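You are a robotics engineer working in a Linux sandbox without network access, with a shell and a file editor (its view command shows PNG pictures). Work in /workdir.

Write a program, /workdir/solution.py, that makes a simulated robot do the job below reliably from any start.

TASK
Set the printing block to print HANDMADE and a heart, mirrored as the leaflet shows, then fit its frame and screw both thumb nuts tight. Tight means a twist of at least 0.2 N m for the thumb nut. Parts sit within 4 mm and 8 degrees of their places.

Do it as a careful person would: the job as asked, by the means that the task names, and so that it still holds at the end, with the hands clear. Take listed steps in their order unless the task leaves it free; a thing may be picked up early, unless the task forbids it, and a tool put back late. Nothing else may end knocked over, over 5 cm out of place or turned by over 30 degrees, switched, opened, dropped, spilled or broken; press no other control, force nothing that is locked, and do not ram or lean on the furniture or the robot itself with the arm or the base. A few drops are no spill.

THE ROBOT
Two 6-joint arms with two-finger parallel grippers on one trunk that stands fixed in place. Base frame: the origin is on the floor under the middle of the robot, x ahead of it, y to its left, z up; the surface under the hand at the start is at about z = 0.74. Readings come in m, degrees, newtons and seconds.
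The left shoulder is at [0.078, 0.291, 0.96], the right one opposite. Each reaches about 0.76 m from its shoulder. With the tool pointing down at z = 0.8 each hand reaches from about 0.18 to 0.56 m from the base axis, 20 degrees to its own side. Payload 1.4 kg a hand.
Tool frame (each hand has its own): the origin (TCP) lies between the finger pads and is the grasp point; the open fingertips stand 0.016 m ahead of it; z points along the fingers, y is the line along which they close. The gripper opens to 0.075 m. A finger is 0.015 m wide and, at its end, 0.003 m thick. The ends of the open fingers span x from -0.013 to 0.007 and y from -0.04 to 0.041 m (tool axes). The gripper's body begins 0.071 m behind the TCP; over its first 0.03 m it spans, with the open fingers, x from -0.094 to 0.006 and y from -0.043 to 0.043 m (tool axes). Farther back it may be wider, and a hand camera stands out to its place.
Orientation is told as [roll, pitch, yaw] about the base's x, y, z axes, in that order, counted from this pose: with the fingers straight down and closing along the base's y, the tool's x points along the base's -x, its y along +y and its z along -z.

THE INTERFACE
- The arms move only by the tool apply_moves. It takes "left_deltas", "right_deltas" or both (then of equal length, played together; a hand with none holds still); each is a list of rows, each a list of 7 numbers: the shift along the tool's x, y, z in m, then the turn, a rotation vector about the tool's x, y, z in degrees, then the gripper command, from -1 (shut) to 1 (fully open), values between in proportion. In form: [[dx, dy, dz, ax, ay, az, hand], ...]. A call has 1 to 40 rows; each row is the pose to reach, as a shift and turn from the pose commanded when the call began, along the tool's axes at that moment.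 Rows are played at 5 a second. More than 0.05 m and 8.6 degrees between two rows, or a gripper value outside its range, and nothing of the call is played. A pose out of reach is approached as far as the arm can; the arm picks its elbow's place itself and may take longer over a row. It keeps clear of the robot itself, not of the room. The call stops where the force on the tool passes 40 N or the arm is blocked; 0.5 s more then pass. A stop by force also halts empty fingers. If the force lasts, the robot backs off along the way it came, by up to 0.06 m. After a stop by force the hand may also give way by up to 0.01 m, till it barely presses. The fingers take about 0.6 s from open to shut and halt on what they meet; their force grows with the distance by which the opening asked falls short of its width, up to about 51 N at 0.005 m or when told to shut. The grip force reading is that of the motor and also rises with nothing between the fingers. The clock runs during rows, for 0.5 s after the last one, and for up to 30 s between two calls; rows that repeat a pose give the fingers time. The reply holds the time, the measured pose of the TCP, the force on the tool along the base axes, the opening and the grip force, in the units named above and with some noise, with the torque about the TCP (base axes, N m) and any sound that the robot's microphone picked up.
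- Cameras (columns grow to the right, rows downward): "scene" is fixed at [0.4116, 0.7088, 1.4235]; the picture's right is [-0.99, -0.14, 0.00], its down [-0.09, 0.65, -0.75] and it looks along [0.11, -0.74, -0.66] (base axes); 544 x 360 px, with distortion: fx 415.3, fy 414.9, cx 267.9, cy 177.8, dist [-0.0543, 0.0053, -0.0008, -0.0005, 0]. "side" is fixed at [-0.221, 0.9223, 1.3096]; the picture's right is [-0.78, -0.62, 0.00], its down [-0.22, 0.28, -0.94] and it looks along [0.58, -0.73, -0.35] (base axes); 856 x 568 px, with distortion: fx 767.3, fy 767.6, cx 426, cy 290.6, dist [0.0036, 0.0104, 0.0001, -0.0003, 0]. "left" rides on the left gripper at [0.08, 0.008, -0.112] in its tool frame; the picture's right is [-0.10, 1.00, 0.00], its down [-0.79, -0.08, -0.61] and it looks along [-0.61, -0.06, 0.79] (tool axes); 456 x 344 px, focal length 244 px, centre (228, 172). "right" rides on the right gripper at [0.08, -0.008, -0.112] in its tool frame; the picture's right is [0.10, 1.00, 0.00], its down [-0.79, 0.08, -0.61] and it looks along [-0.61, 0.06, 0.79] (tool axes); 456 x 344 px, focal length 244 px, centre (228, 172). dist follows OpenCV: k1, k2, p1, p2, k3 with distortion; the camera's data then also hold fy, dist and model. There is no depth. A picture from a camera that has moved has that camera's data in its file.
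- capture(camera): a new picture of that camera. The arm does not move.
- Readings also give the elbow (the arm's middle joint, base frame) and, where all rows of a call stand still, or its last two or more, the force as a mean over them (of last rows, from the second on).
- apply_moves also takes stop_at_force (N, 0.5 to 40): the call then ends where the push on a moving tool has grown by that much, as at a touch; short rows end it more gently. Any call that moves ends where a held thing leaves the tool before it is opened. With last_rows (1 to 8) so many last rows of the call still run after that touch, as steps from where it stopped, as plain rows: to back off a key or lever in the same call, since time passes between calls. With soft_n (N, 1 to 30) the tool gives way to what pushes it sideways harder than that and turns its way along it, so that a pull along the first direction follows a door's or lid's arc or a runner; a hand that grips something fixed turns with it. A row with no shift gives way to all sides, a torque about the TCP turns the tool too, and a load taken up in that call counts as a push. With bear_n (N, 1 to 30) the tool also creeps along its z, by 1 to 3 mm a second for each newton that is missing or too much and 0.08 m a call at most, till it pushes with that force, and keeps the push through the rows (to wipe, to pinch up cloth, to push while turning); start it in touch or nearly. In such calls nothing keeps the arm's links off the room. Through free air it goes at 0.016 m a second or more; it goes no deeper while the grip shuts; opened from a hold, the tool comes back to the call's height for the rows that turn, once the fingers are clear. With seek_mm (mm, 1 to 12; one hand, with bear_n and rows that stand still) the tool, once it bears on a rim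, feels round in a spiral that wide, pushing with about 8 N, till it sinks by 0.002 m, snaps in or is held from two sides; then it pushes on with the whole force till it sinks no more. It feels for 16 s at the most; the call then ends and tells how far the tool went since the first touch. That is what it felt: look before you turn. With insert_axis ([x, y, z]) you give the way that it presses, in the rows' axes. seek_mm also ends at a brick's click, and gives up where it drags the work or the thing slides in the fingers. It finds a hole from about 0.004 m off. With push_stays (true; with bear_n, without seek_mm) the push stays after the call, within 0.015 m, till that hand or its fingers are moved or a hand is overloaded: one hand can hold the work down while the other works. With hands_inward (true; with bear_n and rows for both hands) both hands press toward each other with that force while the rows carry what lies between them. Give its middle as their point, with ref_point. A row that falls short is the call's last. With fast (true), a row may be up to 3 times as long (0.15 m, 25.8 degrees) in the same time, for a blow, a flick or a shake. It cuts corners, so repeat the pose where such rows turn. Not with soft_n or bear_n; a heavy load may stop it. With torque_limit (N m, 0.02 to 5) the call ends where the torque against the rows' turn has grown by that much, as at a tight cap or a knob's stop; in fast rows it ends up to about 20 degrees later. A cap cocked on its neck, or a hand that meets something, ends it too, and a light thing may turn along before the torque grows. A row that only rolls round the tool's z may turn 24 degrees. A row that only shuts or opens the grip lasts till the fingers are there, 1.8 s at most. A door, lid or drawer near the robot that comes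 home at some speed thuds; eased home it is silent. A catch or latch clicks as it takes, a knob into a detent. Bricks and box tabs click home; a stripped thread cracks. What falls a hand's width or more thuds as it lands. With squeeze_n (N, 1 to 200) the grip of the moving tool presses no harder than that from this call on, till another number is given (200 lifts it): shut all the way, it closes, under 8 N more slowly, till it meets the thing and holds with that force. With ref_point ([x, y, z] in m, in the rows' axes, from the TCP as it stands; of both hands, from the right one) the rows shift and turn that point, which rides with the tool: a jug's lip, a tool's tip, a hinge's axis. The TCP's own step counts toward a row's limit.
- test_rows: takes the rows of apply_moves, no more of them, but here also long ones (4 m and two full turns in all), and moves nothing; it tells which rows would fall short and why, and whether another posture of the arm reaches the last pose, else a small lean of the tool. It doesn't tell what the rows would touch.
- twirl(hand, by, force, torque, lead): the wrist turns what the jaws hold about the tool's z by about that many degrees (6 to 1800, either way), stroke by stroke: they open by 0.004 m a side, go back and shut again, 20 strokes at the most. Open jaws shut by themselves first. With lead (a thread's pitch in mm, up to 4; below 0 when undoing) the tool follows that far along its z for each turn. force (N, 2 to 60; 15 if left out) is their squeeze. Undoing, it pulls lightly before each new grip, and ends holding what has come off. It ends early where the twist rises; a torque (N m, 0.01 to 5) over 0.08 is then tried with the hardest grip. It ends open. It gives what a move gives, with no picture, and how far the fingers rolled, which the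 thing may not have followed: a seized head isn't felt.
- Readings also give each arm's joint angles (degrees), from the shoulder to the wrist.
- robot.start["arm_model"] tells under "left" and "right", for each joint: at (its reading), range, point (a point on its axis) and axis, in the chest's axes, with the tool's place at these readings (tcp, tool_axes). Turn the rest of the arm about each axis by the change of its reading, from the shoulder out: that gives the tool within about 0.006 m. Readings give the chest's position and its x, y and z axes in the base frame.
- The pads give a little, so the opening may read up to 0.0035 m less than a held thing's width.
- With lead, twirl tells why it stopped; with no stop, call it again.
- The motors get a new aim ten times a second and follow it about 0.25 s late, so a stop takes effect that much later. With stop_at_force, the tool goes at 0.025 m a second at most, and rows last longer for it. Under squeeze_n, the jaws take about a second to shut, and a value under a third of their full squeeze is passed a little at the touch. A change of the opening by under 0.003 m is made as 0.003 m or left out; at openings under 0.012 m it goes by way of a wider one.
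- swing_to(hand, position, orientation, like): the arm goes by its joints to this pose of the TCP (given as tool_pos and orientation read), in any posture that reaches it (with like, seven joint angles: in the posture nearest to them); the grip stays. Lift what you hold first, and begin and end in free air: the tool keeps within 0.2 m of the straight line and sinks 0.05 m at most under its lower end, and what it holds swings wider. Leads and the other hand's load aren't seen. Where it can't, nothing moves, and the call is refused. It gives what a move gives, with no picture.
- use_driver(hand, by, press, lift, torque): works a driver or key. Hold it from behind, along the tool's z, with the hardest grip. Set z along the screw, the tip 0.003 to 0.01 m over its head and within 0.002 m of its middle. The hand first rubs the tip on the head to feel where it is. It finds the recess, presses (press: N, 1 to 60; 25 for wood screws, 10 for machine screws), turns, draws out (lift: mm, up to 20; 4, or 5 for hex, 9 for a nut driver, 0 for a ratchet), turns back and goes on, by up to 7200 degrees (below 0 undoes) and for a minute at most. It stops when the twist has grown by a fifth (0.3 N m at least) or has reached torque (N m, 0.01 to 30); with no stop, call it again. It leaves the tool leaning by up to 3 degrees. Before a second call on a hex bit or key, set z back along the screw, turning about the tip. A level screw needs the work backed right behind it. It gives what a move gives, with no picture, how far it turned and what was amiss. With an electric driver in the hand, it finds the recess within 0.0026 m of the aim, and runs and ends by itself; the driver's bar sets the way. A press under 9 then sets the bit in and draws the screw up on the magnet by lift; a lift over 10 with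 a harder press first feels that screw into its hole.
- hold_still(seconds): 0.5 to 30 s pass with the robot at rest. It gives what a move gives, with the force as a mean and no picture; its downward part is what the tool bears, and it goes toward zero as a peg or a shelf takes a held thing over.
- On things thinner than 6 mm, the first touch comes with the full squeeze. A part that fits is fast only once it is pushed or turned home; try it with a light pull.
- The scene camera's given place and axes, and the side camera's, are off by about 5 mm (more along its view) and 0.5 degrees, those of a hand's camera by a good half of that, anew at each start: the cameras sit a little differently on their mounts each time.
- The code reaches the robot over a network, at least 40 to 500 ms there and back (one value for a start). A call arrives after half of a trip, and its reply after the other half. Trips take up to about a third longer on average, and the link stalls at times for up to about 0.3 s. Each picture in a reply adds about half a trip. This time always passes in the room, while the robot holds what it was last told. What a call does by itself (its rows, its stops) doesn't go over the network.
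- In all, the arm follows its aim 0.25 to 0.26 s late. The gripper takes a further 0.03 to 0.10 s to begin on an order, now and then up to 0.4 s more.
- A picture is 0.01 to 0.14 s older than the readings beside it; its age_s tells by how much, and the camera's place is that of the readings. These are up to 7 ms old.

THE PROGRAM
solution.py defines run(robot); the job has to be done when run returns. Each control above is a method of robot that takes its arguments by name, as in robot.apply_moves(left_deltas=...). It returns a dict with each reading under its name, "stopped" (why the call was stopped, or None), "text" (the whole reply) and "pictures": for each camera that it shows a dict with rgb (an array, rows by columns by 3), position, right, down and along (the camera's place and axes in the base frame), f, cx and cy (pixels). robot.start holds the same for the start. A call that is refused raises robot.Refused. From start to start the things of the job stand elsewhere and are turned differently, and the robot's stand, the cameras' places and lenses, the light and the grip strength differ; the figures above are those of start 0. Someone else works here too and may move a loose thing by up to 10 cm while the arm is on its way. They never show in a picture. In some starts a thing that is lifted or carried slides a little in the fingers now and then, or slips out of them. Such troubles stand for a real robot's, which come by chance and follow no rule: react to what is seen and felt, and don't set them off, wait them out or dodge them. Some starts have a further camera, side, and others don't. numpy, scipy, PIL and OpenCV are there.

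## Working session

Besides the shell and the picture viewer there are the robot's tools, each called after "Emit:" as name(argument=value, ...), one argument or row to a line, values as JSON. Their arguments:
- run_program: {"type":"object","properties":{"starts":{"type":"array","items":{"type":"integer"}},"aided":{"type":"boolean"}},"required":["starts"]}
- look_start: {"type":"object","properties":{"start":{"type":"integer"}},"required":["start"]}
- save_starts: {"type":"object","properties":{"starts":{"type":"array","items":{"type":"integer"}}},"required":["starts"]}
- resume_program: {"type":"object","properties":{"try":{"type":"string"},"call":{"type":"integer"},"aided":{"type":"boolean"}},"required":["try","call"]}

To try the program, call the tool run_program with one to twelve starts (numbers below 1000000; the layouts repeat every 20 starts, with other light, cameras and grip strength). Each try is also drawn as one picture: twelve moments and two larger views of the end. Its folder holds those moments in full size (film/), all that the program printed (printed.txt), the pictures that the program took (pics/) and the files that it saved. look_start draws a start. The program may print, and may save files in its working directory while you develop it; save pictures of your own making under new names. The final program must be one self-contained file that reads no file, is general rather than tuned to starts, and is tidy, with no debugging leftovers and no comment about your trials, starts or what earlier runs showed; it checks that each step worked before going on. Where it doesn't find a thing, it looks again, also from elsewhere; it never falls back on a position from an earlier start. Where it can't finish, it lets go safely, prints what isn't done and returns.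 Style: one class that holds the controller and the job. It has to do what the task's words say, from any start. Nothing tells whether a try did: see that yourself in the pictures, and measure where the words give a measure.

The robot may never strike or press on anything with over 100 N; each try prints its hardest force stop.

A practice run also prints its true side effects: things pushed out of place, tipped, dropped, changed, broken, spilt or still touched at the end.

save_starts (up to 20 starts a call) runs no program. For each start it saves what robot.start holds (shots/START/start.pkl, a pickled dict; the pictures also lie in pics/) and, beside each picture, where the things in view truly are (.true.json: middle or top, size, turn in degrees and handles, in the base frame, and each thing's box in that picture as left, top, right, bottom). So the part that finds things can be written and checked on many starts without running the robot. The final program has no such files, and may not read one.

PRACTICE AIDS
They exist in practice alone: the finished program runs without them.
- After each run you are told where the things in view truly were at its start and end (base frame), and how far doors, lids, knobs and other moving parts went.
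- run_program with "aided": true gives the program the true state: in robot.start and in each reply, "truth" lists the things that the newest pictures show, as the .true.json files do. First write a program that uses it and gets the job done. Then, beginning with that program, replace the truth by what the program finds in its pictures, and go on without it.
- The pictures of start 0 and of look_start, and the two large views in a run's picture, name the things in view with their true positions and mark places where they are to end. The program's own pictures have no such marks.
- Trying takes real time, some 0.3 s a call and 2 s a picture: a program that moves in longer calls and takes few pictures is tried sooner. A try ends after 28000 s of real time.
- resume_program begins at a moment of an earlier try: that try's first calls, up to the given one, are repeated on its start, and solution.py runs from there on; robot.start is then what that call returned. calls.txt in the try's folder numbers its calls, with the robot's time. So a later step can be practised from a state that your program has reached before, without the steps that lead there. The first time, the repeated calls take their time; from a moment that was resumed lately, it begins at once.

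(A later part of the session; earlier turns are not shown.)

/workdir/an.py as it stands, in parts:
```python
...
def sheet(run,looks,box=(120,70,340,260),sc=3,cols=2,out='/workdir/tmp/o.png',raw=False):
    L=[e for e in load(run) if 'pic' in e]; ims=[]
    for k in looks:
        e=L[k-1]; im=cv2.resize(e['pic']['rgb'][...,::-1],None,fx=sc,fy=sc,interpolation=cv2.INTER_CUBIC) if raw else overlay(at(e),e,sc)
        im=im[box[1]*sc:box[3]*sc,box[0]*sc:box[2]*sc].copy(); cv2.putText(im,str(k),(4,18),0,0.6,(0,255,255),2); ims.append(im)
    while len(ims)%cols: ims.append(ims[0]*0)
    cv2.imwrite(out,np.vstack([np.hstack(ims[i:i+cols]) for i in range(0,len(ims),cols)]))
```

Emit:
run_program(
  starts=[10,11,12,13,14,15,16,17,18,19,26,29],
  aided=true,
)

```text
start 10: the program ran to its end; ended at 709 s after 337 calls; force stops 0; side effects: none; picture: runs/029_start10/film.png
truly, at the start (base frame, m): type holder middle [0.478, 0.086, 0.768], turned -90.0 degrees; letter h block middle [0.558, -0.099, 0.766], turned -84.0 degrees; letter a block middle [0.488, 0.331, 0.766], turned -88.0 degrees; letter n block middle [0.558, 0.271, 0.766], turned -93.0 degrees; letter d block middle [0.418, 0.271, 0.766], turned -86.0 degrees; letter m block middle [0.488, -0.099, 0.766], turned -94.0 degrees; letter a block middle [0.488, -0.159, 0.766], turned -87.0 degrees; letter d block middle [0.558, -0.159, 0.766], turned 87.0 degrees; letter e block middle [0.418, -0.099, 0.766], turned 93.0 degrees; heart block middle [0.488, 0.271, 0.766], turned 90.0 degrees; locking frame middle [0.613, 0.086, 0.763], turned -90.0 degrees; thumb nut middle [0.405, 0.13, 0.754], turned -90.0 degrees; thumb nut middle [0.405, 0.042, 0.754], turned -90.0 degrees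; letter t block middle [0.418, 0.331, 0.766], turned -96.0 degrees; letter l block middle [0.558, 0.331, 0.766], turned -85.0 degrees; printing project board middle [0.523, 0.086, 0.751], turned -90.0 degrees
truly, at the end (base frame, m): type holder middle [0.477, 0.084, 0.768], turned -90.0 degrees; letter h block middle [0.477, 0.02, 0.778], turned -90.0 degrees; letter a block middle [0.477, 0.035, 0.778], turned -90.0 degrees; letter n block middle [0.478, 0.051, 0.778], turned -90.0 degrees; letter d block middle [0.478, 0.067, 0.778], turned -90.0 degrees; letter m block middle [0.478, 0.083, 0.778], turned -90.0 degrees; letter a block middle [0.477, 0.099, 0.778], turned -90.0 degrees; letter d block middle [0.478, 0.115, 0.778], turned -90.0 degrees; letter e block middle [0.478, 0.13, 0.778], turned -90.0 degrees; heart block middle [0.477, 0.146, 0.778], turned -90.0 degrees; locking frame middle [0.478, 0.084, 0.775], turned -90.0 degrees; thumb nut middle [0.478, 0.194, 0.79], turned -95.0 degrees; thumb nut middle [0.477, -0.026, 0.79], turned -115.0 degrees; letter t block middle [0.418, 0.331, 0.766], turned -96.0 degrees; letter l block middle [0.558, 0.331, 0.766], turned -85.0 degrees; letter k block middle [0.418, -0.159, 0.766], turned -90.0 degrees
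An attempt to set the A in place 2 failed: the fingers would catch the next block.
An attempt to set the M in place 5 failed: the fingers would catch the next block.
The printing block is set. Twist on the nuts: 0.00 and 0.00 N m.
calls 337 pics 97 cpu 48

start 11: the program ran to its end; ended at 579 s after 289 calls; force stops 0; side effects: none; picture: runs/029_start11/film.png
truly, at the start (base frame, m): type holder middle [0.469, 0.071, 0.768], turned -88.0 degrees; letter h block middle [0.557, -0.111, 0.766], turned -82.0 degrees; letter a block middle [0.47, 0.316, 0.766], turned -86.0 degrees; letter n block middle [0.542, 0.259, 0.766], turned -91.0 degrees; letter d block middle [0.402, 0.253, 0.766], turned -84.0 degrees; letter m block middle [0.487, -0.114, 0.766], turned -92.0 degrees; letter a block middle [0.489, -0.174, 0.766], turned -85.0 degrees; letter d block middle [0.559, -0.171, 0.766], turned 89.0 degrees; letter e block middle [0.417, -0.116, 0.766], turned 95.0 degrees; heart block middle [0.472, 0.256, 0.766], turned 92.0 degrees; locking frame middle [0.604, 0.076, 0.763], turned -88.0 degrees; thumb nut middle [0.395, 0.112, 0.754], turned -88.0 degrees; thumb nut middle [0.398, 0.024, 0.754], turned -88.0 degrees; letter t block middle [0.4, 0.313, 0.766], turned -94.0 degrees; letter k block middle [0.419, -0.176, 0.766], turned -88.0 degrees; printing project board middle [0.514, 0.073, 0.751], turned -88.0 degrees
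truly, at the end (base frame, m): type holder middle [0.472, 0.073, 0.768], turned -89.0 degrees; letter h block middle [0.473, 0.008, 0.778], turned -89.0 degrees; letter a block middle [0.473, 0.024, 0.778], turned -89.0 degrees; letter n block middle [0.473, 0.04, 0.778], turned -89.0 degrees; letter d block middle [0.472, 0.056, 0.778], turned -89.0 degrees; letter m block middle [0.472, 0.072, 0.778], turned -89.0 degrees; letter a block middle [0.472, 0.087, 0.778], turned -89.0 degrees; letter d block middle [0.471, 0.103, 0.778], turned -89.0 degrees; letter e block middle [0.471, 0.119, 0.778], turned -89.0 degrees; heart block middle [0.471, 0.135, 0.778], turned -89.0 degrees; locking frame middle [0.472, 0.072, 0.775], turned -89.0 degrees; thumb nut middle [0.47, 0.183, 0.79], turned -13.0 degrees; thumb nut middle [0.474, -0.037, 0.79], turned -122.0 degrees; letter t block middle [0.4, 0.313, 0.766], turned -94.0 degrees; letter k block middle [0.419, -0.176, 0.766], turned -88.0 degrees; letter l block middle [0.54, 0.319, 0.766], turned -83.0 degrees
The printing block is set. Twist on the nuts: 0.00 and 0.00 N m.
calls 289 pics 85 cpu 42

start 12: the program ran to its end; ended at 670 s after 297 calls; force stops 0; side effects: none; picture: runs/029_start12/film.png
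truly, at the start (base frame, m): type holder middle [0.471, 0.06, 0.768], turned -91.0 degrees; letter h block middle [0.549, -0.126, 0.766], turned -85.0 degrees; letter a block middle [0.485, 0.305, 0.766], turned -89.0 degrees; letter n block middle [0.554, 0.244, 0.766], turned -94.0 degrees; letter d block middle [0.414, 0.246, 0.766], turned -87.0 degrees; letter m block middle [0.479, -0.125, 0.766], turned -95.0 degrees; letter a block middle [0.478, -0.185, 0.766], turned -88.0 degrees; letter d block middle [0.548, -0.186, 0.766], turned 86.0 degrees; letter e block middle [0.409, -0.124, 0.766], turned 92.0 degrees; heart block middle [0.484, 0.245, 0.766], turned 89.0 degrees; locking frame middle [0.606, 0.058, 0.763], turned -91.0 degrees; thumb nut middle [0.399, 0.105, 0.754], turned -91.0 degrees; thumb nut middle [0.398, 0.017, 0.754], turned -91.0 degrees; letter t block middle [0.415, 0.306, 0.766], turned -97.0 degrees; letter k block middle [0.408, -0.184, 0.766], turned -91.0 degrees; printing project board middle [0.516, 0.059, 0.751], turned -91.0 degrees
truly, at the end (base frame, m): type holder middle [0.47, 0.059, 0.768], turned -91.0 degrees; letter h block middle [0.47, -0.005, 0.778], turned -91.0 degrees; letter a block middle [0.47, 0.011, 0.778], turned -91.0 degrees; letter n block middle [0.47, 0.027, 0.778], turned -91.0 degrees; letter d block middle [0.47, 0.042, 0.778], turned -91.0 degrees; letter m block middle [0.471, 0.058, 0.778], turned -91.0 degrees; letter a block middle [0.471, 0.074, 0.778], turned -91.0 degrees; letter d block middle [0.471, 0.09, 0.778], turned -91.0 degrees; letter e block middle [0.471, 0.106, 0.778], turned -91.0 degrees; heart block middle [0.472, 0.122, 0.778], turned -91.0 degrees; locking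 frame middle [0.471, 0.059, 0.775], turned -90.0 degrees; thumb nut middle [0.472, 0.169, 0.79], turned -97.0 degrees; thumb nut middle [0.469, -0.051, 0.79], turned -108.0 degrees; letter t block middle [0.415, 0.306, 0.766], turned -97.0 degrees; letter k block middle [0.408, -0.184, 0.766], turned -91.0 degrees; letter l block middle [0.555, 0.304, 0.766], turned -86.0 degrees
An attempt to set the M in place 5 failed: the fingers did not close on the block.
The printing block is set. Twist on the nuts: 0.00 and 0.00 N m.
calls 297 pics 85 cpu 51

start 13: the program ran to its end; ended at 763 s after 380 calls; force stops 0; side effects: none; picture: runs/029_start13/film.png
truly, at the start (base frame, m): type holder middle [0.467, 0.038, 0.768], turned -92.0 degrees; letter h block middle [0.542, -0.15, 0.766], turned -86.0 degrees; letter a block middle [0.484, 0.282, 0.766], turned -90.0 degrees; letter n block middle [0.552, 0.22, 0.766], turned -95.0 degrees; letter d block middle [0.413, 0.224, 0.766], turned -88.0 degrees; letter m block middle [0.472, -0.148, 0.766], turned -96.0 degrees; letter a block middle [0.47, -0.208, 0.766], turned -89.0 degrees; letter d block middle [0.54, -0.21, 0.766], turned 85.0 degrees; letter e block middle [0.402, -0.146, 0.766], turned 91.0 degrees; heart block middle [0.483, 0.222, 0.766], turned 88.0 degrees; locking frame middle [0.602, 0.034, 0.763], turned -92.0 degrees; thumb nut middle [0.395, 0.084, 0.754], turned -92.0 degrees; thumb nut middle [0.393, -0.004, 0.754], turned -92.0 degrees; letter t block middle [0.414, 0.284, 0.766], turned -98.0 degrees; letter k block middle [0.4, -0.206, 0.766], turned -92.0 degrees; printing project board middle [0.512, 0.036, 0.751], turned -92.0 degrees
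truly, at the end (base frame, m): type holder middle [0.467, 0.038, 0.768], turned -91.0 degrees; letter h block middle [0.466, -0.027, 0.778], turned -91.0 degrees; letter a block middle [0.466, -0.011, 0.778], turned -92.0 degrees; letter n block middle [0.467, 0.005, 0.778], turned -92.0 degrees; letter d block middle [0.467, 0.021, 0.778], turned -92.0 degrees; letter m block middle [0.467, 0.037, 0.778], turned -92.0 degrees; letter a block middle [0.468, 0.053, 0.778], turned -92.0 degrees; letter d block middle [0.468, 0.068, 0.778], turned -92.0 degrees; letter e block middle [0.468, 0.084, 0.778], turned -91.0 degrees; heart block middle [0.469, 0.1, 0.778], turned -91.0 degrees; locking frame middle [0.468, 0.037, 0.775], turned -91.0 degrees; thumb nut middle [0.47, 0.148, 0.79], turned -106.0 degrees; thumb nut middle [0.465, -0.072, 0.79], turned -74.0 degrees; letter t block middle [0.414, 0.284, 0.766], turned -98.0 degrees; letter k block middle [0.4, -0.206, 0.766], turned -92.0 degrees; letter l block middle [0.554, 0.28, 0.766], turned -87.0 degrees
An attempt to set the A in place 6 failed: the fingers would catch the next block.
An attempt to set the E in place 8 failed: the block did not enter the slot.
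The printing block is set. Twist on the nuts: 0.00 and 0.00 N m.
calls 380 pics 121 cpu 87

start 14: the program ran to its end; ended at 650 s after 293 calls; force stops 0; side effects: none; picture: runs/029_start14/film.png
truly, at the start (base frame, m): type holder middle [0.471, 0.066, 0.768], turned -91.0 degrees; letter h block middle [0.546, -0.12, 0.766], turned -85.0 degrees; letter a block middle [0.487, 0.311, 0.766], turned -89.0 degrees; letter n block middle [0.555, 0.249, 0.766], turned -94.0 degrees; letter d block middle [0.415, 0.253, 0.766], turned -87.0 degrees; letter m block middle [0.476, -0.119, 0.766], turned -95.0 degrees; letter a block middle [0.475, -0.179, 0.766], turned -88.0 degrees; letter d block middle [0.545, -0.18, 0.766], turned 86.0 degrees; letter e block middle [0.406, -0.117, 0.766], turned 92.0 degrees; heart block middle [0.485, 0.251, 0.766], turned 89.0 degrees; locking frame middle [0.606, 0.063, 0.763], turned -91.0 degrees; thumb nut middle [0.399, 0.112, 0.754], turned -91.0 degrees; thumb nut middle [0.397, 0.024, 0.754], turned -91.0 degrees; letter t block middle [0.417, 0.313, 0.766], turned -97.0 degrees; printing project board middle [0.516, 0.065, 0.751], turned -91.0 degrees; letter l block middle [0.557, 0.309, 0.766], turned -86.0 degrees
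truly, at the end (base frame, m): type holder middle [0.47, 0.066, 0.768], turned -92.0 degrees; letter h block middle [0.469, 0.002, 0.778], turned -92.0 degrees; letter a block middle [0.469, 0.017, 0.778], turned -92.0 degrees; letter n block middle [0.469, 0.033, 0.778], turned -92.0 degrees; letter d block middle [0.47, 0.049, 0.778], turned -91.0 degrees; letter m block middle [0.47, 0.065, 0.778], turned -91.0 degrees; letter a block middle [0.471, 0.081, 0.778], turned -92.0 degrees; letter d block middle [0.471, 0.097, 0.778], turned -92.0 degrees; letter e block middle [0.471, 0.112, 0.778], turned -91.0 degrees; heart block middle [0.472, 0.128, 0.778], turned -91.0 degrees; locking frame middle [0.47, 0.065, 0.775], turned -91.0 degrees; thumb nut middle [0.473, 0.176, 0.79], turned -159.0 degrees; thumb nut middle [0.467, -0.044, 0.79], turned -93.0 degrees; letter t block middle [0.417, 0.313, 0.766], turned -97.0 degrees; letter k block middle [0.405, -0.177, 0.766], turned -91.0 degrees; letter l block middle [0.557, 0.309, 0.766], turned -86.0 degrees
The printing block is set. Twist on the nuts: 0.00 and 0.00 N m.
calls 293 pics 86 cpu 46

start 15: the program ran to its end; ended at 631 s after 282 calls; force stops 0; side effects: none; picture: runs/029_start15/film.png
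truly, at the start (base frame, m): type holder middle [0.47, 0.083, 0.768], turned -87.0 degrees; letter h block middle [0.56, -0.097, 0.766], turned -81.0 degrees; letter a block middle [0.465, 0.328, 0.766], turned -85.0 degrees; letter n block middle [0.538, 0.272, 0.766], turned -90.0 degrees; letter d block middle [0.399, 0.264, 0.766], turned -83.0 degrees; letter m block middle [0.491, -0.101, 0.766], turned -91.0 degrees; letter a block middle [0.494, -0.161, 0.766], turned -84.0 degrees; letter d block middle [0.564, -0.157, 0.766], turned 90.0 degrees; letter e block middle [0.421, -0.105, 0.766], turned 96.0 degrees; heart block middle [0.468, 0.268, 0.766], turned 93.0 degrees; locking frame middle [0.604, 0.091, 0.763], turned -87.0 degrees; thumb nut middle [0.394, 0.123, 0.754], turned -87.0 degrees; thumb nut middle [0.399, 0.035, 0.754], turned -87.0 degrees; letter t block middle [0.395, 0.324, 0.766], turned -93.0 degrees; letter l block middle [0.535, 0.332, 0.766], turned -82.0 degrees; printing project board middle [0.514, 0.086, 0.751], turned -87.0 degrees
truly, at the end (base frame, m): type holder middle [0.467, 0.083, 0.768], turned -87.0 degrees; letter h block middle [0.471, 0.019, 0.778], turned -87.0 degrees; letter a block middle [0.47, 0.034, 0.778], turned -87.0 degrees; letter n block middle [0.469, 0.05, 0.778], turned -87.0 degrees; letter d block middle [0.468, 0.066, 0.778], turned -87.0 degrees; letter m block middle [0.467, 0.082, 0.778], turned -87.0 degrees; letter a block middle [0.466, 0.098, 0.778], turned -87.0 degrees; letter d block middle [0.466, 0.113, 0.778], turned -87.0 degrees; letter e block middle [0.465, 0.129, 0.778], turned -87.0 degrees; heart block middle [0.464, 0.145, 0.778], turned -87.0 degrees; locking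 frame middle [0.467, 0.083, 0.775], turned -87.0 degrees; thumb nut middle [0.462, 0.193, 0.79], turned -3.0 degrees; thumb nut middle [0.473, -0.027, 0.79], turned -82.0 degrees; letter t block middle [0.395, 0.324, 0.766], turned -93.0 degrees; letter k block middle [0.424, -0.165, 0.766], turned -87.0 degrees; letter l block middle [0.535, 0.332, 0.766], turned -82.0 degrees
The printing block is set. Twist on the nuts: 0.00 and 0.00 N m.
calls 282 pics 77 cpu 33

start 16: the program ran to its end; ended at 705 s after 294 calls; force stops 0; side effects: none; picture: runs/029_start16/film.png
truly, at the start (base frame, m): type holder middle [0.491, 0.058, 0.768], turned -88.0 degrees; letter h block middle [0.577, -0.124, 0.766], turned -82.0 degrees; letter a block middle [0.493, 0.304, 0.766], turned -86.0 degrees; letter n block middle [0.565, 0.246, 0.766], turned -91.0 degrees; letter d block middle [0.425, 0.241, 0.766], turned -84.0 degrees; letter m block middle [0.507, -0.126, 0.766], turned -92.0 degrees; letter a block middle [0.509, -0.186, 0.766], turned -85.0 degrees; letter d block middle [0.579, -0.184, 0.766], turned 89.0 degrees; letter e block middle [0.437, -0.128, 0.766], turned 95.0 degrees; heart block middle [0.495, 0.244, 0.766], turned 92.0 degrees; locking frame middle [0.626, 0.063, 0.763], turned -88.0 degrees; thumb nut middle [0.417, 0.1, 0.754], turned -88.0 degrees; thumb nut middle [0.419, 0.012, 0.754], turned -88.0 degrees; letter t block middle [0.423, 0.301, 0.766], turned -94.0 degrees; letter l block middle [0.563, 0.306, 0.766], turned -83.0 degrees; printing project board middle [0.536, 0.06, 0.751], turned -88.0 degrees
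truly, at the end (base frame, m): type holder middle [0.491, 0.058, 0.768], turned -89.0 degrees; letter h block middle [0.492, -0.006, 0.778], turned -89.0 degrees; letter a block middle [0.491, 0.01, 0.778], turned -89.0 degrees; letter n block middle [0.491, 0.026, 0.778], turned -89.0 degrees; letter d block middle [0.491, 0.042, 0.778], turned -89.0 degrees; letter m block middle [0.491, 0.058, 0.778], turned -89.0 degrees; letter a block middle [0.491, 0.073, 0.778], turned -89.0 degrees; letter d block middle [0.49, 0.089, 0.778], turned -89.0 degrees; letter e block middle [0.49, 0.105, 0.778], turned -89.0 degrees; heart block middle [0.489, 0.122, 0.778], turned -88.0 degrees; locking frame middle [0.491, 0.058, 0.775], turned -89.0 degrees; thumb nut middle [0.488, 0.168, 0.79], turned -136.0 degrees; thumb nut middle [0.493, -0.052, 0.79], turned -86.0 degrees; letter t block middle [0.423, 0.301, 0.766], turned -94.0 degrees; letter k block middle [0.439, -0.188, 0.766], turned -88.0 degrees; letter l block middle [0.563, 0.306, 0.766], turned -83.0 degrees
The printing block is set. Twist on the nuts: 0.00 and 0.00 N m.
calls 294 pics 84 cpu 41

start 17: the program ran to its end; ended at 1461 s after 588 calls; force stops 0; side effects: none; picture: runs/029_start17/film.png
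truly, at the start (base frame, m): type holder middle [0.469, 0.061, 0.768], turned -87.0 degrees; letter h block middle [0.558, -0.119, 0.766], turned -81.0 degrees; letter a block middle [0.467, 0.307, 0.766], turned -85.0 degrees; letter n block middle [0.54, 0.25, 0.766], turned -90.0 degrees; letter d block middle [0.4, 0.243, 0.766], turned -83.0 degrees; letter m block middle [0.489, -0.123, 0.766], turned -91.0 degrees; letter a block middle [0.492, -0.183, 0.766], turned -84.0 degrees; letter d block middle [0.561, -0.179, 0.766], turned 90.0 degrees; letter e block middle [0.419, -0.126, 0.766], turned 96.0 degrees; heart block middle [0.47, 0.247, 0.766], turned 93.0 degrees; locking frame middle [0.604, 0.068, 0.763], turned -87.0 degrees; thumb nut middle [0.394, 0.102, 0.754], turned -87.0 degrees; thumb nut middle [0.399, 0.014, 0.754], turned -87.0 degrees; letter t block middle [0.397, 0.303, 0.766], turned -93.0 degrees; letter l block middle [0.537, 0.31, 0.766], turned -82.0 degrees; printing project board middle [0.514, 0.064, 0.751], turned -87.0 degrees
truly, at the end (base frame, m): type holder middle [0.467, 0.061, 0.768], turned -88.0 degrees; letter h block middle [0.469, -0.002, 0.778], turned -88.0 degrees; letter a block middle [0.468, 0.014, 0.778], turned -88.0 degrees; letter n block middle [0.468, 0.03, 0.778], turned -89.0 degrees; letter d block middle [0.467, 0.046, 0.778], turned -89.0 degrees; letter m block middle [0.467, 0.062, 0.778], turned -89.0 degrees; letter a block middle [0.467, 0.077, 0.778], turned -89.0 degrees; letter d block middle [0.466, 0.093, 0.778], turned -88.0 degrees; letter e block middle [0.466, 0.109, 0.778], turned -88.0 degrees; heart block middle [0.465, 0.125, 0.778], turned -88.0 degrees; locking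 frame middle [0.467, 0.061, 0.775], turned -88.0 degrees; thumb nut middle [0.464, 0.171, 0.79], turned -133.0 degrees; thumb nut middle [0.468, 0.164, 0.802], turned -73.0 degrees; letter t block middle [0.398, 0.303, 0.766], turned -93.0 degrees; letter k block middle [0.422, -0.186, 0.766], turned -87.0 degrees; letter l block middle [0.538, 0.31, 0.766], turned -82.0 degrees
An attempt to set the right nut on its stud failed: the nut is not seen where it should be.
An attempt to set the right nut on its stud failed: the nut is not seen where it should be.
An attempt to set the left nut on its stud failed: the nut can't be gripped where it seems to lie.
An attempt to set the right nut on its stud failed: the nut can't be gripped where it seems to lie.
An attempt to set the right nut on its stud failed: the thumb nut is not found.
An attempt to set the right nut on its stud failed: the thumb nut is not found.
An attempt to set the right nut on its stud failed: the thumb nut is not found.
An attempt to set the right nut on its stud failed: the thumb nut is not found.
An attempt to set the right nut on its stud failed: the thumb nut is not found.
An attempt to set the right nut on its stud failed: the thumb nut is not found.
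An attempt to set the right nut on its stud failed: the thumb nut is not found.
An attempt to set the right nut on its stud failed: the thumb nut is not found.
An attempt to set the right nut on its stud failed: the thumb nut is not found.
Not done: set the right nut on its stud.
calls 588 pics 195 cpu 152

start 18: the program ran to its end; ended at 616 s after 293 calls; force stops 0; side effects: none; picture: runs/029_start18/film.png
truly, at the start (base frame, m): type holder middle [0.486, 0.044, 0.768], turned -90.0 degrees; letter h block middle [0.565, -0.141, 0.766], turned -84.0 degrees; letter a block middle [0.497, 0.289, 0.766], turned -88.0 degrees; letter n block middle [0.566, 0.229, 0.766], turned -93.0 degrees; letter d block middle [0.426, 0.229, 0.766], turned -86.0 degrees; letter m block middle [0.495, -0.141, 0.766], turned -94.0 degrees; letter a block middle [0.495, -0.201, 0.766], turned -87.0 degrees; letter d block middle [0.565, -0.201, 0.766], turned 87.0 degrees; letter e block middle [0.425, -0.141, 0.766], turned 93.0 degrees; heart block middle [0.496, 0.229, 0.766], turned 90.0 degrees; locking frame middle [0.621, 0.044, 0.763], turned -90.0 degrees; thumb nut middle [0.413, 0.089, 0.754], turned -90.0 degrees; thumb nut middle [0.412, 0.001, 0.754], turned -90.0 degrees; letter t block middle [0.427, 0.289, 0.766], turned -96.0 degrees; letter l block middle [0.567, 0.289, 0.766], turned -85.0 degrees; printing project board middle [0.531, 0.044, 0.751], turned -90.0 degrees
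truly, at the end (base frame, m): type holder middle [0.485, 0.044, 0.768], turned -90.0 degrees; letter h block middle [0.485, -0.02, 0.778], turned -90.0 degrees; letter a block middle [0.485, -0.004, 0.778], turned -90.0 degrees; letter n block middle [0.485, 0.013, 0.778], turned -90.0 degrees; letter d block middle [0.485, 0.028, 0.778], turned -90.0 degrees; letter m block middle [0.485, 0.044, 0.778], turned -90.0 degrees; letter a block middle [0.485, 0.06, 0.778], turned -90.0 degrees; letter d block middle [0.485, 0.076, 0.778], turned -90.0 degrees; letter e block middle [0.485, 0.092, 0.778], turned -90.0 degrees; heart block middle [0.485, 0.108, 0.778], turned -90.0 degrees; locking frame middle [0.485, 0.044, 0.775], turned -90.0 degrees; thumb nut middle [0.485, 0.154, 0.79], turned -6.0 degrees; thumb nut middle [0.485, -0.066, 0.79], turned -121.0 degrees; letter t block middle [0.427, 0.289, 0.766], turned -96.0 degrees; letter k block middle [0.425, -0.201, 0.766], turned -90.0 degrees; letter l block middle [0.567, 0.289, 0.766], turned -85.0 degrees
The printing block is set. Twist on the nuts: 0.00 and 0.00 N m.
calls 293 pics 78 cpu 44

start 19: the program ran to its end; ended at 726 s after 372 calls; force stops 0; side effects: none; picture: runs/029_start19/film.png
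truly, at the start (base frame, m): type holder middle [0.485, 0.025, 0.768], turned -87.0 degrees; letter h block middle [0.574, -0.156, 0.766], turned -81.0 degrees; letter a block middle [0.484, 0.27, 0.766], turned -85.0 degrees; letter n block middle [0.557, 0.214, 0.766], turned -90.0 degrees; letter d block middle [0.417, 0.207, 0.766], turned -83.0 degrees; letter m block middle [0.504, -0.159, 0.766], turned -91.0 degrees; letter a block middle [0.507, -0.219, 0.766], turned -84.0 degrees; letter d block middle [0.577, -0.216, 0.766], turned 90.0 degrees; letter e block middle [0.434, -0.162, 0.766], turned 96.0 degrees; heart block middle [0.487, 0.211, 0.766], turned 93.0 degrees; locking frame middle [0.62, 0.031, 0.763], turned -87.0 degrees; thumb nut middle [0.411, 0.066, 0.754], turned -87.0 degrees; thumb nut middle [0.415, -0.022, 0.754], turned -87.0 degrees; letter t block middle [0.414, 0.267, 0.766], turned -93.0 degrees; letter k block middle [0.437, -0.222, 0.766], turned -87.0 degrees; printing project board middle [0.53, 0.027, 0.751], turned -87.0 degrees
truly, at the end (base frame, m): type holder middle [0.487, 0.026, 0.768], turned -88.0 degrees; letter h block middle [0.49, -0.037, 0.778], turned -88.0 degrees; letter a block middle [0.489, -0.021, 0.778], turned -88.0 degrees; letter n block middle [0.488, -0.005, 0.778], turned -88.0 degrees; letter d block middle [0.488, 0.011, 0.778], turned -88.0 degrees; letter m block middle [0.487, 0.026, 0.778], turned -88.0 degrees; letter a block middle [0.487, 0.042, 0.778], turned -88.0 degrees; letter d block middle [0.486, 0.058, 0.778], turned -88.0 degrees; letter e block middle [0.485, 0.074, 0.778], turned -87.0 degrees; heart block middle [0.485, 0.09, 0.778], turned -87.0 degrees; locking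 frame middle [0.488, 0.026, 0.775], turned -88.0 degrees; thumb nut middle [0.482, 0.136, 0.79], turned -132.0 degrees; thumb nut middle [0.492, -0.084, 0.79], turned -72.0 degrees; letter t block middle [0.414, 0.267, 0.766], turned -93.0 degrees; letter k block middle [0.437, -0.222, 0.766], turned -87.0 degrees; letter l block middle [0.554, 0.274, 0.766], turned -82.0 degrees
An attempt to set the left nut on its stud failed: the nut lies otherwise than planned.
An attempt to set the right nut on its stud failed: the nut is not seen where it should be.
An attempt to set the right nut on its stud failed: the nut is not seen where it should be.
The printing block is set. Twist on the nuts: 0.00 and 0.00 N m.
calls 372 pics 100 cpu 56

start 26: the program ran to its end; ended at 1087 s after 402 calls; force stops 0; side effects: none; picture: runs/029_start26/film.png
truly, at the start (base frame, m): type holder middle [0.478, 0.054, 0.768], turned -91.0 degrees; letter h block middle [0.556, -0.132, 0.766], turned -85.0 degrees; letter a block middle [0.491, 0.299, 0.766], turned -89.0 degrees; letter n block middle [0.56, 0.238, 0.766], turned -94.0 degrees; letter d block middle [0.42, 0.24, 0.766], turned -87.0 degrees; letter m block middle [0.486, -0.131, 0.766], turned -95.0 degrees; letter a block middle [0.485, -0.191, 0.766], turned -88.0 degrees; letter d block middle [0.555, -0.192, 0.766], turned 86.0 degrees; letter e block middle [0.416, -0.13, 0.766], turned 92.0 degrees; heart block middle [0.49, 0.239, 0.766], turned 89.0 degrees; locking frame middle [0.613, 0.052, 0.763], turned -91.0 degrees; thumb nut middle [0.406, 0.099, 0.754], turned -91.0 degrees; thumb nut middle [0.405, 0.011, 0.754], turned -91.0 degrees; letter t block middle [0.421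, 0.3, 0.766], turned -97.0 degrees; printing project board middle [0.523, 0.053, 0.751], turned -91.0 degrees; letter l block middle [0.561, 0.298, 0.766], turned -86.0 degrees
truly, at the end (base frame, m): type holder middle [0.478, 0.054, 0.768], turned -91.0 degrees; letter h block middle [0.477, -0.011, 0.778], turned -91.0 degrees; letter a block middle [0.477, 0.005, 0.778], turned -91.0 degrees; letter n block middle [0.477, 0.021, 0.778], turned -91.0 degrees; letter d block middle [0.477, 0.037, 0.778], turned -91.0 degrees; letter m block middle [0.478, 0.052, 0.778], turned -91.0 degrees; letter a block middle [0.478, 0.068, 0.778], turned -91.0 degrees; letter d block middle [0.478, 0.084, 0.778], turned -91.0 degrees; letter e block middle [0.478, 0.1, 0.778], turned -91.0 degrees; heart block middle [0.478, 0.116, 0.778], turned -91.0 degrees; locking frame middle [0.525, 0.059, 0.763], turned -91.0 degrees; thumb nut middle [0.406, 0.099, 0.754], turned -91.0 degrees; thumb nut middle [0.405, 0.011, 0.754], turned -91.0 degrees; letter t block middle [0.421, 0.3, 0.766], turned -97.0 degrees; letter k block middle [0.415, -0.19, 0.766], turned -91.0 degrees; letter l block middle [0.561, 0.298, 0.766], turned -86.0 degrees
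An attempt to set the M in place 5 failed: the fingers would catch the next block.
An attempt to set the D in place 7 failed: the block did not enter the slot.
An attempt to fit the frame failed: the holder is not seen where it should be.
An attempt to find the holder failed: the left hand lost its part.
An attempt to fit the frame failed: the frame can't be gripped where it seems to lie.
An attempt to fit the frame failed: the frame can't be gripped where it seems to lie.
An attempt to fit the frame failed: the frame can't be gripped where it seems to lie.
An attempt to fit the frame failed: the frame can't be gripped where it seems to lie.
An attempt to fit the frame failed: the frame can't be gripped where it seems to lie.
An attempt to fit the frame failed: the frame can't be gripped where it seems to lie.
An attempt to fit the frame failed: the frame can't be gripped where it seems to lie.
An attempt to fit the frame failed: the frame can't be gripped where it seems to lie.
An attempt to fit the frame failed: the frame can't be gripped where it seems to lie.
An attempt to fit the frame failed: the frame can't be gripped where it seems to lie.
An attempt to fit the frame failed: the frame can't be gripped where it seems to lie.
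Not done: fit the frame; set the left nut on its stud; set the right nut on its stud.
calls 402 pics 138 cpu 139

start 29: the program ran to its end; ended at 615 s after 293 calls; force stops 0; side effects: none; picture: runs/029_start29/film.png
truly, at the start (base frame, m): type holder middle [0.467, 0.084, 0.768], turned -90.0 degrees; letter h block middle [0.548, -0.101, 0.766], turned -84.0 degrees; letter a block middle [0.477, 0.329, 0.766], turned -88.0 degrees; letter n block middle [0.547, 0.269, 0.766], turned -93.0 degrees; letter d block middle [0.407, 0.269, 0.766], turned -86.0 degrees; letter m block middle [0.478, -0.101, 0.766], turned -94.0 degrees; letter a block middle [0.478, -0.161, 0.766], turned -87.0 degrees; letter d block middle [0.548, -0.161, 0.766], turned 87.0 degrees; letter e block middle [0.408, -0.101, 0.766], turned 93.0 degrees; heart block middle [0.477, 0.269, 0.766], turned 90.0 degrees; locking frame middle [0.602, 0.084, 0.763], turned -90.0 degrees; thumb nut middle [0.394, 0.128, 0.754], turned -90.0 degrees; thumb nut middle [0.394, 0.04, 0.754], turned -90.0 degrees; letter t block middle [0.407, 0.329, 0.766], turned -96.0 degrees; letter l block middle [0.547, 0.329, 0.766], turned -85.0 degrees; printing project board middle [0.512, 0.084, 0.751], turned -90.0 degrees
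truly, at the end (base frame, m): type holder middle [0.467, 0.084, 0.768], turned -90.0 degrees; letter h block middle [0.467, 0.022, 0.778], turned -90.0 degrees; letter a block middle [0.467, 0.038, 0.778], turned -90.0 degrees; letter n block middle [0.467, 0.054, 0.778], turned -90.0 degrees; letter d block middle [0.467, 0.069, 0.778], turned -90.0 degrees; letter m block middle [0.467, 0.085, 0.778], turned -90.0 degrees; letter a block middle [0.466, 0.101, 0.778], turned -90.0 degrees; letter d block middle [0.466, 0.117, 0.778], turned -90.0 degrees; letter e block middle [0.466, 0.133, 0.778], turned -90.0 degrees; heart block middle [0.467, 0.149, 0.778], turned -90.0 degrees; locking frame middle [0.466, 0.084, 0.775], turned -90.0 degrees; thumb nut middle [0.467, 0.194, 0.79], turned -37.0 degrees; thumb nut middle [0.467, -0.026, 0.79], turned -106.0 degrees; letter t block middle [0.407, 0.329, 0.766], turned -96.0 degrees; letter k block middle [0.408, -0.161, 0.766], turned -90.0 degrees; letter l block middle [0.547, 0.329, 0.766], turned -85.0 degrees
The printing block is set. Twist on the nuts: 0.00 and 0.00 N m.
calls 293 pics 82 cpu 37
```

```bash
cd /workdir; grep -nE "STEP.*(frame|nut)" runs/029_start17/trace.txt | head -8; awk '/STEP set the right nut/{f=1} f' runs/029_start17/trace.txt | head -75 | cut -c1-250
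```

```text
229:202 STEP fit the frame t521 wall 631
268:233 STEP set the left nut on its stud t578 wall 720
310:266 STEP set the right nut on its stud t637 wall 798
369:314 STEP set the right nut on its stud t713 wall 910
403:341 STEP set the left nut on its stud t761 wall 973
412:348 STEP set the left nut on its stud t776 wall 992
446:375 STEP set the right nut on its stud t833 wall 1100
448:375 STEP set the right nut on its stud t833 wall 1100
266 STEP set the right nut on its stud t637 wall 798
266 PLAN nut None right psi 25 slant 30 tilt -0 cost 0.00 None 0.2s
267   move l 19 t642 miss [-0.9  0.1  1.6  0.6  0.   0.2] open 37.8 F [ 5. -0. -1.] Tz 0.07  
268   move r 29 t649 miss [-0.3 -1.  -1.3 -0.2 -0.   0. ] open 39.1 F [ 0. -0.  2.] Tz 0.07  
269 look 78 r True 196 0.73 inn [ 0.2 -0.4 -0.1  0.   0.1  0.1] 0.4s  [('frame', None, 57, 0.22, False)]
269 NUT [-73.  -44.4  -0.    0.    0.   -7.9] 18 0.9 ('true', array([-72.35, -44.37,   6.  ]), 0, -87.0) holder [472.7  55.7   2.9]
270   move r 6 t652 miss [-0.8 -1.2 -1.3 -0.4  0.3  0.1] open 39.1 F [-0. -0.  3.] Tz 0.09  
271   move r 2 t653 miss [-1.  -1.3 -1.6 -0.2  0.3 -0.3] open 39.1 F [0. 1. 1.] Tz 0.03  
272   move r 2 t655 miss [-0.8 -0.8 -1.5 -0.2  0.1 -0.2] open 39.1 F [-1. -3.  1.] Tz 0.04  
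273   move r 2 t656 miss [ 0.6  0.9 -0.3  0.  -0.1 -0.2] open 39.1 F [-1. -0.  1.] Tz 0.07  
274   move r 2 t658 miss [ 0.2  0.2 -0.7  0.1 -0.1 -0.2] open 23.9 F [-2. -3.  0.] Tz -0.02  
275   move r 6 t660 miss [ 1.4 -0.4  0.4  0.2 -0.3 -0.3] open 23.9 F [-0.  0. -4.] Tz 0.0  
276   move r 10 t663 miss [0.3 1.9 2.2 0.5 0.  0.5] open 23.9 F [-3. -2.  2.] Tz -0.08  
277 look 79 r True 220 0.65 inn [ 0.3 -0.7 -0.4 -0.1  0.1 -0.2] 0.3s ('held', 10, 1.0, array([-0.8, -0. , -0.9,  0.1, -0.7, -0. ])) [('frame', None, 79, 0.23, False), ('nut', None, 13, 0.47, False)]
277 NUT [   0.8 -108.6   56.     0.6   -0.5    0.2] 10 1.0 ('true', array([   1.35, -108.22,   62.  ]), 0, -79.0) holder [472.7  55.7   3. ]
278   move r 3 t666 miss [-1.1  0.1 -1.4 -0.   0.6  0.2] open 23.9 F [-1.  0.  3.] Tz -0.07  
279   move r 2 t667 miss [-1.2  0.2 -1.8  0.1  0.4  0.3] open 23.9 F [1. 2. 0.] Tz -0.06  
280   move r 2 t668 miss [-0.7 -0.3 -1.6  0.1  0.4  0.2] open 23.9 F [-1.  0. -1.] Tz -0.03  
281   move r 2 t670 miss [-1.4  0.6 -2.  -0.1  0.2  0.3] open 23.9 F [ 4.  1. -2.] Tz -0.01  
282   move r 5 t672 miss [-0.4  0.7  3.1  0.  -0.1  0.2] open 23.9 F [-1. -1.  5.] Tz -0.02  
283 look 80 r True 204 0.8 inn [ 0.2 -0.4  1.7  0.2  0.1 -0. ] 0.3s ('held', 10, 1.0, array([ 0., -0.,  0.,  0., -0., -0.])) 
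283 NUT [  -0.1 -109.7   38.7    0.2   -0.1    0.2] 10 1.0 ('true', array([   0.35, -109.16,   44.  ]), 1, -79.0) holder [472.7  55.8   3. ]
284   move r 2 t674 miss [ 1.5  0.4  3.5 -0.2 -0.9 -0. ] open 23.9 F [ 0. -0. -4.] Tz 0.04  
285   move r 2 t676 miss [ 1.5 -0.1  3.2 -0.3 -1.  -0.2] open 23.9 F [ 4.  1. -1.] Tz 0.04  
286   move r 2 t677 miss [ 2.8 -0.7  3.5 -0.1 -0.9 -0.2] open 23.9 F [-3. -2. -2.] Tz -0.01  
287   move r 2 t678 miss [ 1.7 -0.3  3.9 -0.3 -0.5 -0.1] open 23.9 F [-4. -2.  1.] Tz -0.04  
288   move r 5 t680 miss [-1.1 -2.3  1.4 -0.6 -0.  -0.2] open 23.6 F [-6. -5. 15.] Tz 0.04  
289 look 81 r True 205 0.76 inn [-0.   0.8  1.5 -0.1 -0.   0.2] 0.3s ('held', 10, 1.0, array([ 0.3,  0. , -0.9, -0. , -0.2, -0. ])) [('frame', None, 78, 0.59, False)]
289 NUT [  -1.6 -111.7   37.4   -0.6   -0.2    0.1] 10 1.0 ('true', array([  -0.61, -110.11,   42.  ]), 0, -75.0) holder [472.7  55.6   2.9]
290   move r 2 t682 miss [-2.1 -1.  -2.5 -0.2  0.4 -0.2] open 23.6 F [-3. -2. -4.] Tz -0.02  
291   move r 2 t684 miss [-2.4 -1.3 -0.9 -0.   1.  -0.3] open 23.6 F [-4. -2. -2.] Tz 0.02  
292   move r 2 t685 miss [-2.4 -1.1 -0.9 -0.   1.  -0.2] open 23.6 F [-4. -1. -0.] Tz 0.03  
293   move r 2 t686 miss [-2.3 -1.1 -1.7  0.1  0.7 -0.2] open 23.6 F [ 3.  4. -1.] Tz 0.01  
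294   move r 5 t688 miss [-2.4  0.1  2.6 -0.   0.6 -0.1] open 23.6 F [-5. -3. 15.] Tz 0.0  
295 look 82 r True 213 0.86 inn [ 0.9 -1.   0.8  0.2  0.2 -0.1] 0.3s ('held', 10, 1.0, array([ 0.2, -0.2, -0.5, -0. , -0.3,  0. ])) 
295 NUT [  -1.7 -111.5   37.6    0.4    0.6   -0. ] 10 1.0 ('true', array([  -0.38, -110.11,   41.  ]), 0, -75.0) holder [472.5  55.9   2.8]
296   move r 2 t691 miss [-0.6 -1.5 -1.4 -0.4  0.2 -0.2] open 23.6 F [-2. -2. -1.] Tz 0.02  
297   move r 2 t692 miss [-0.2 -1.9 -1.  -0.3  0.1 -0.3] open 23.6 F [-3. -3. -3.] Tz 0.01  
298   move r 2 t693 miss [-0.7 -1.3 -0.6 -0.4  0.2 -0.2] open 23.6 F [-3. -3. -3.] Tz 0.04  
299   move r 2 t694 miss [ 1.3  1.6  1.6 -0.2 -0.2 -0.1] open 23.6 F [-1. -2. -1.] Tz 0.0  
300   move r 5 t696 miss [ 6.7  5.1  3.   0.9 -2.  -0.1] open 23.6 F [-1. -1.  8.] Tz -0.01  
301 look 83 r True 215 0.82 inn [-0.3 -0.3 -0.3 -0.2  0.1  0. ] 0.3s ('held', 10, 0.5, array([ 0.8,  0. ,  0.2,  0. ,  0. , -0. ])) [('nut', None, 10, 0.5, False)]
301 NUT [   6.6 -105.7   36.2    0.6   -1.8   -0.1] 10 0.5 ('true', array([   9.02, -103.56,   41.  ]), 7, -74.0) holder [472.6  56.    2.8]
302   move r 3 t699 miss [ 3.3  5.3  0.   1.6 -1.   0.5] open 23.6 F [ 3.  3. -3.] Tz -0.09  
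303   move r 2 t700 miss [ 1.2  3.3  0.3  1.  -0.1  0.6] open 23.6 F [-1. -0. -2.] Tz -0.04  
304   move r 2 t701 miss [ 0.   2.1  0.4  0.8 -0.1  0.5] open 23.6 F [ 4.  4. -3.] Tz 0.02  
305   move r 2 t703 miss [ 0.4  1.4  0.6  0.5 -0.2  0.3] open 23.6 F [ 2.  1. -3.] Tz 0.0  
306   move r 5 t705 miss [-0.8  0.3  3.4 -0.1  0.1  0.3] open 23.6 F [-8. -4. 14.] Tz 0.0  
307 look 84 r True 214 0.83 inn [ 0.1  0.3  1.3  0.2  0.1 -0.1] 0.3s ('held', 10, 0.4, array([-0.4,  0.1,  1.7, -0. ,  0. ,  0. ])) [('nut', None, 10, 0.4, False)]
307 NUT [   2.2 -108.7   37.3    0.     0.2    0.2] 10 0.4 ('true', array([   2.76, -107.26,   43.  ]), 14, -73.0) holder [472.6  55.9   2.8]
308   move r 3 t707 miss [ 2.1 -1.4  0.1 -0.6 -0.5 -0.2] open 23.6 F [ 2.  1. -3.] Tz 0.07  
309   move r 2 t708 miss [ 1.6 -1.   0.4 -0.7 -0.4 -0.1] open 23.6 F [ 6.  3. -2.] Tz 0.03  
310   move r 2 t710 miss [ 1.3 -1.1  0.1 -0.6 -0.4 -0.2] open 23.6 F [ 5.  2. -1.] Tz -0.02  
311   move r 2 t711 miss [-1.3 -1.6 -0.4 -0.7 -0.  -0.1] open 23.6 F [ 4.  2. -2.] Tz 0.0  
312   move r 5 t713 miss [ 1.4 -0.3  3.6 -0.2 -0.5 -0.1] open 23.6 F [-1. -1. 13.] Tz 0.04  
313 look 85 r True 211 0.84 inn [-0.8  0.1  0.  -0.2 -0.   0.2] 0.3s ('held', 10, 0.2, array([-1.9,  0. ,  1.6, -0. ,  0. , -0. ])) [('nut', None, 10, 0.2, False)]
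314 look 86 r True 213 0.82 inn [ 0.  -0.   0.1 -0.  -0.  -0. ] 0.3s ('held', 10, 0.2, array([-0.7,  0.1,  1. , -0. ,  0. ,  0. ])) [('nut', None, 10, 0.2, False)]
314 NUT [   4.5 -106.9   36.6   -0.5   -0.4   -0. ] 10 0.2 ('true', array([   2.67, -107.27,   43.  ]), 14, -73.0) holder [472.8  55.8   2.9]
314 TROUBLE the nut is not seen where it should be
314 STEP set the right nut on its stud t713 wall 910
315   move r 6 t717 miss [-0.2 -0.3 -1.1  0.2  0.4  0.1] open 23.6 F [-0.  0. -4.] Tz -0.08  
316   move r 9 t720 miss [-3.1 -0.4 -1.2 -0.1  0.6 -0.1] open 23.6 F [-2. -2.  2.] Tz 0.04  
317 look 87 r True 186 0.85 inn [-1.  -0.7 -1.  -0.   0.2 -0. ] 0.4s ('held', 6, 0.17, array([ 0.1, -0. ,  0.1,  0. ,  0. , -0. ])) [('nut', None, 6, 0.17, False)]
318   move r 8 t724 miss [-1.5  1.2  0.1  0.   0.1 -0.1] open 23.6 F [ 0. -1.  3.] Tz 0.05  
319   move r 2 t725 miss [-0.4  0.1  0.4  0.1  0.1 -0.3] open 37.5 F [-1. -2.  0.] Tz 0.0  
320   move r 6 t727 miss [ 1.9  2.3  1.3  0.5 -0.4 -0.2] open 37.5 F [ 2.  1. -3.] Tz 0.0  
321 look 88 r True 208 0.77 inn [-0.6 -0.  -0.3 -0.1  0.1  0.1] 0.5s  [('block', 'L', 6, 0.5, False), ('nut', None, 5, 0.4, True)]
321 PLAN nut None right psi 3 slant 30 tilt 0 cost 0.00 None 0.2s
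322   move r 13 t732 miss [-0.4  1.4  0.1  0.1  0.1  0.1] open 37.5 F [ 0. -1.  3.] Tz 0.07  
323 look 89 r True 161 0.83 inn [ 1.  -0.3  0.7  0.1  0.1  0.1] 1.3s  [('nut', None, 0, 0.0, True)]
323 NUT [ -60.1 -102.6   -0.     0.     0.     0.3] 16 0.72 ('true', array([ -59.25, -102.13,    6.  ]), 0, -73.0) holder [472.9  56.    2.9]
324   move r 6 t736 miss [-0.8  0.   0.3  0.   0.1  0.1] open 37.5 F [ 0. -1.  3.] Tz 0.04  
325   move r 2 t738 miss [-0.2 -0.3 -0.2 -0.1  0.1 -0.1] open 23.6 F [-0.  0.  3.] Tz 0.03  
326   move r 6 t740 miss [ 0.3  0.6  0.6  0.1 -0.1 -0.1] open 23.6 F [ 1.  1. -2.] Tz 0.1  
327   move r 12 t744 miss [-0.6 -0.1 -1.1  0.2  0.4  0.1] open 23.6 F [-6. -5.  0.] Tz -0.05  
```

```bash
cd /workdir && awk '$1>=328 && $1<=380' runs/029_start17/trace.txt | grep -v "  move" | cut -c1-250; python3 - <<'E'
exec(open('an.py').read())
sheet('029_start17',[79,81,88,89],box=(60,30,400,280),sc=2)
E
```

```text
328 look 90 r True 217 0.85 inn [ 0.7 -0.5  0.8 -0.   0.4 -0.1] 0.8s ('held', 9, 1.0, array([-0.3,  0.1, -1.1,  0. , -1. ,  0. ])) [('nut', None, 0, 0.0, True)]
328 NUT [  -0.3 -110.7   53.8    0.6   -0.3   30. ] 9 1.0 ('true', array([   0.51, -110.16,   59.  ]), 0, -43.0) holder [472.8  56.    2.9]
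334 look 91 r True 209 0.87 inn [-0.2  1.   1.  -0.  -0.1  0.2] 0.6s ('held', 8, 1.0, array([ 0.4,  0. , -0.7, -0. , -0.3,  0. ])) 
334 NUT [  -1.5 -111.1   37.6   -0.1   -0.2   30.3] 8 1.0 ('true', array([  -0.39, -110.11,   42.  ]), 0, -43.0) holder [472.9  55.8   2.8]
340 look 92 r True 217 0.84 inn [ 1.7 -0.4  1.3  0.1 -0.2 -0.3] 0.8s ('held', 8, 0.25, array([-3.7, -0.1,  1.1, -0. ,  0. ,  0. ])) [('nut', None, 8, 0.25, False)]
341 look 93 r True 217 0.85 inn [0.2 0.  0.2 0.  0.  0. ] 0.2s ('held', 8, 0.25, array([-1.2, -0.1,  2.3, -0. ,  0. ,  0. ])) [('nut', None, 8, 0.25, False)]
341 NUT [  10.8 -105.7   37.2    0.5   -0.8   29.8] 8 0.25 ('true', array([   5.27, -108.33,   43.  ]), 19, -44.0) holder [472.1  55.7   2.5]
341 TROUBLE the nut is not seen where it should be
341 STEP set the left nut on its stud t761 wall 973
344 look 94 r True 168 0.8 inn [-1.1  0.3 -0.6 -0.1  0.3  0.2] 0.8s ('held', 7, 0.14, array([ 1.3, -0. , -1.1, -0. , -0. ,  0. ])) [('nut', None, 7, 0.14, False)]
348 look 95 r True 177 0.8 inn [-0.3  0.2 -0.1 -0.   0.1  0.1] 0.3s  
348 TROUBLE the nut can't be gripped where it seems to lie
348 STEP set the left nut on its stud t776 wall 992
349 PLAN nut None left psi -57 slant 30 tilt -0 cost 0.00 None 0.2s
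352 look 96 l True 111 0.81 inn [ 0.3  1.2  0.7  0.2  0.2 -0.1] 0.7s  [('nut', None, 0, 0.0, True)]
352 NUT [ -59.4 -122.2    0.    -0.     0.     0.9] 18 0.9 ('true', array([ -59.52, -121.45,    6.  ]), 0, -72.0) holder [472.   55.3   2.6]
360 look 97 l True 166 0.77 inn [ 0.2  1.4  0.1 -0.   0.2  0.4] 0.3s ('held', 6, 0.67, array([ 0.1, -0.4, -1.3, -0.1, -0.7,  0.1])) [('nut', None, 0, 0.0, True)]
360 NUT [ -1.  110.7  53.   -0.8   0.5  -0.1] 6 0.67 ('true', array([  1.14, 110.07,  42.  ]), 0, -102.0) holder [471.5  55.1   2.7]
366 look 98 l True 167 0.77 inn [ 1.6 -1.7  6.6 -0.5 -1.5 -0. ] 1.0s ('held', 8, 0.62, array([-0.4, -0.1, -1.2, -0. , -1.1,  0. ])) [('nut', None, 0, 0.0, True)]
366 NUT [ -1.  108.6  46.6  -1.7  -1.2   0.4] 8 0.62 ('true', array([ -0.25, 109.11,  54.  ]), 0, -73.0) holder [471.1  54.9   2.5]
372 look 99 l True 157 0.7 inn [-1.2 -2.  -3.8 -0.1  0.7 -0.4] 1.7s ('held', 6, 0.67, array([ 3.4,  0.1, -0.5,  0. , -0. , -0. ])) [('nut', None, 0, 0.0, True)]
372 NUT [  3.3 104.9  32.1  -1.3  -1.5  -0.6] 6 0.67 ('true', array([  5.08, 102.88,  54.  ]), 0, -73.0) holder [471.2  56.3   2.3]
375 look 100 l True 141 0.69 inn [-0.6 -0.2 -1.7  0.3  0.4  0.3] 1.8s  
375 NUT [ -0.  110.   35.2   0.   -0.    0. ] 8 0.75 ('true', array([  4.72, 102.9 ,  54.  ]), 0, -73.0) holder [471.5  52.1   2.1]
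375 STEP set the right nut on its stud t833 wall 1100
375 TROUBLE the nut can't be gripped where it seems to lie
375 STEP set the right nut on its stud t833 wall 1100
377 look 101 l True 103 0.89 inn [ 0.9  0.3 -0.7  0.2  0.2  0.1] 1.0s  [('nut', None, 0, 0.0, True), ('nut', None, 12, 0.31, False)]
```

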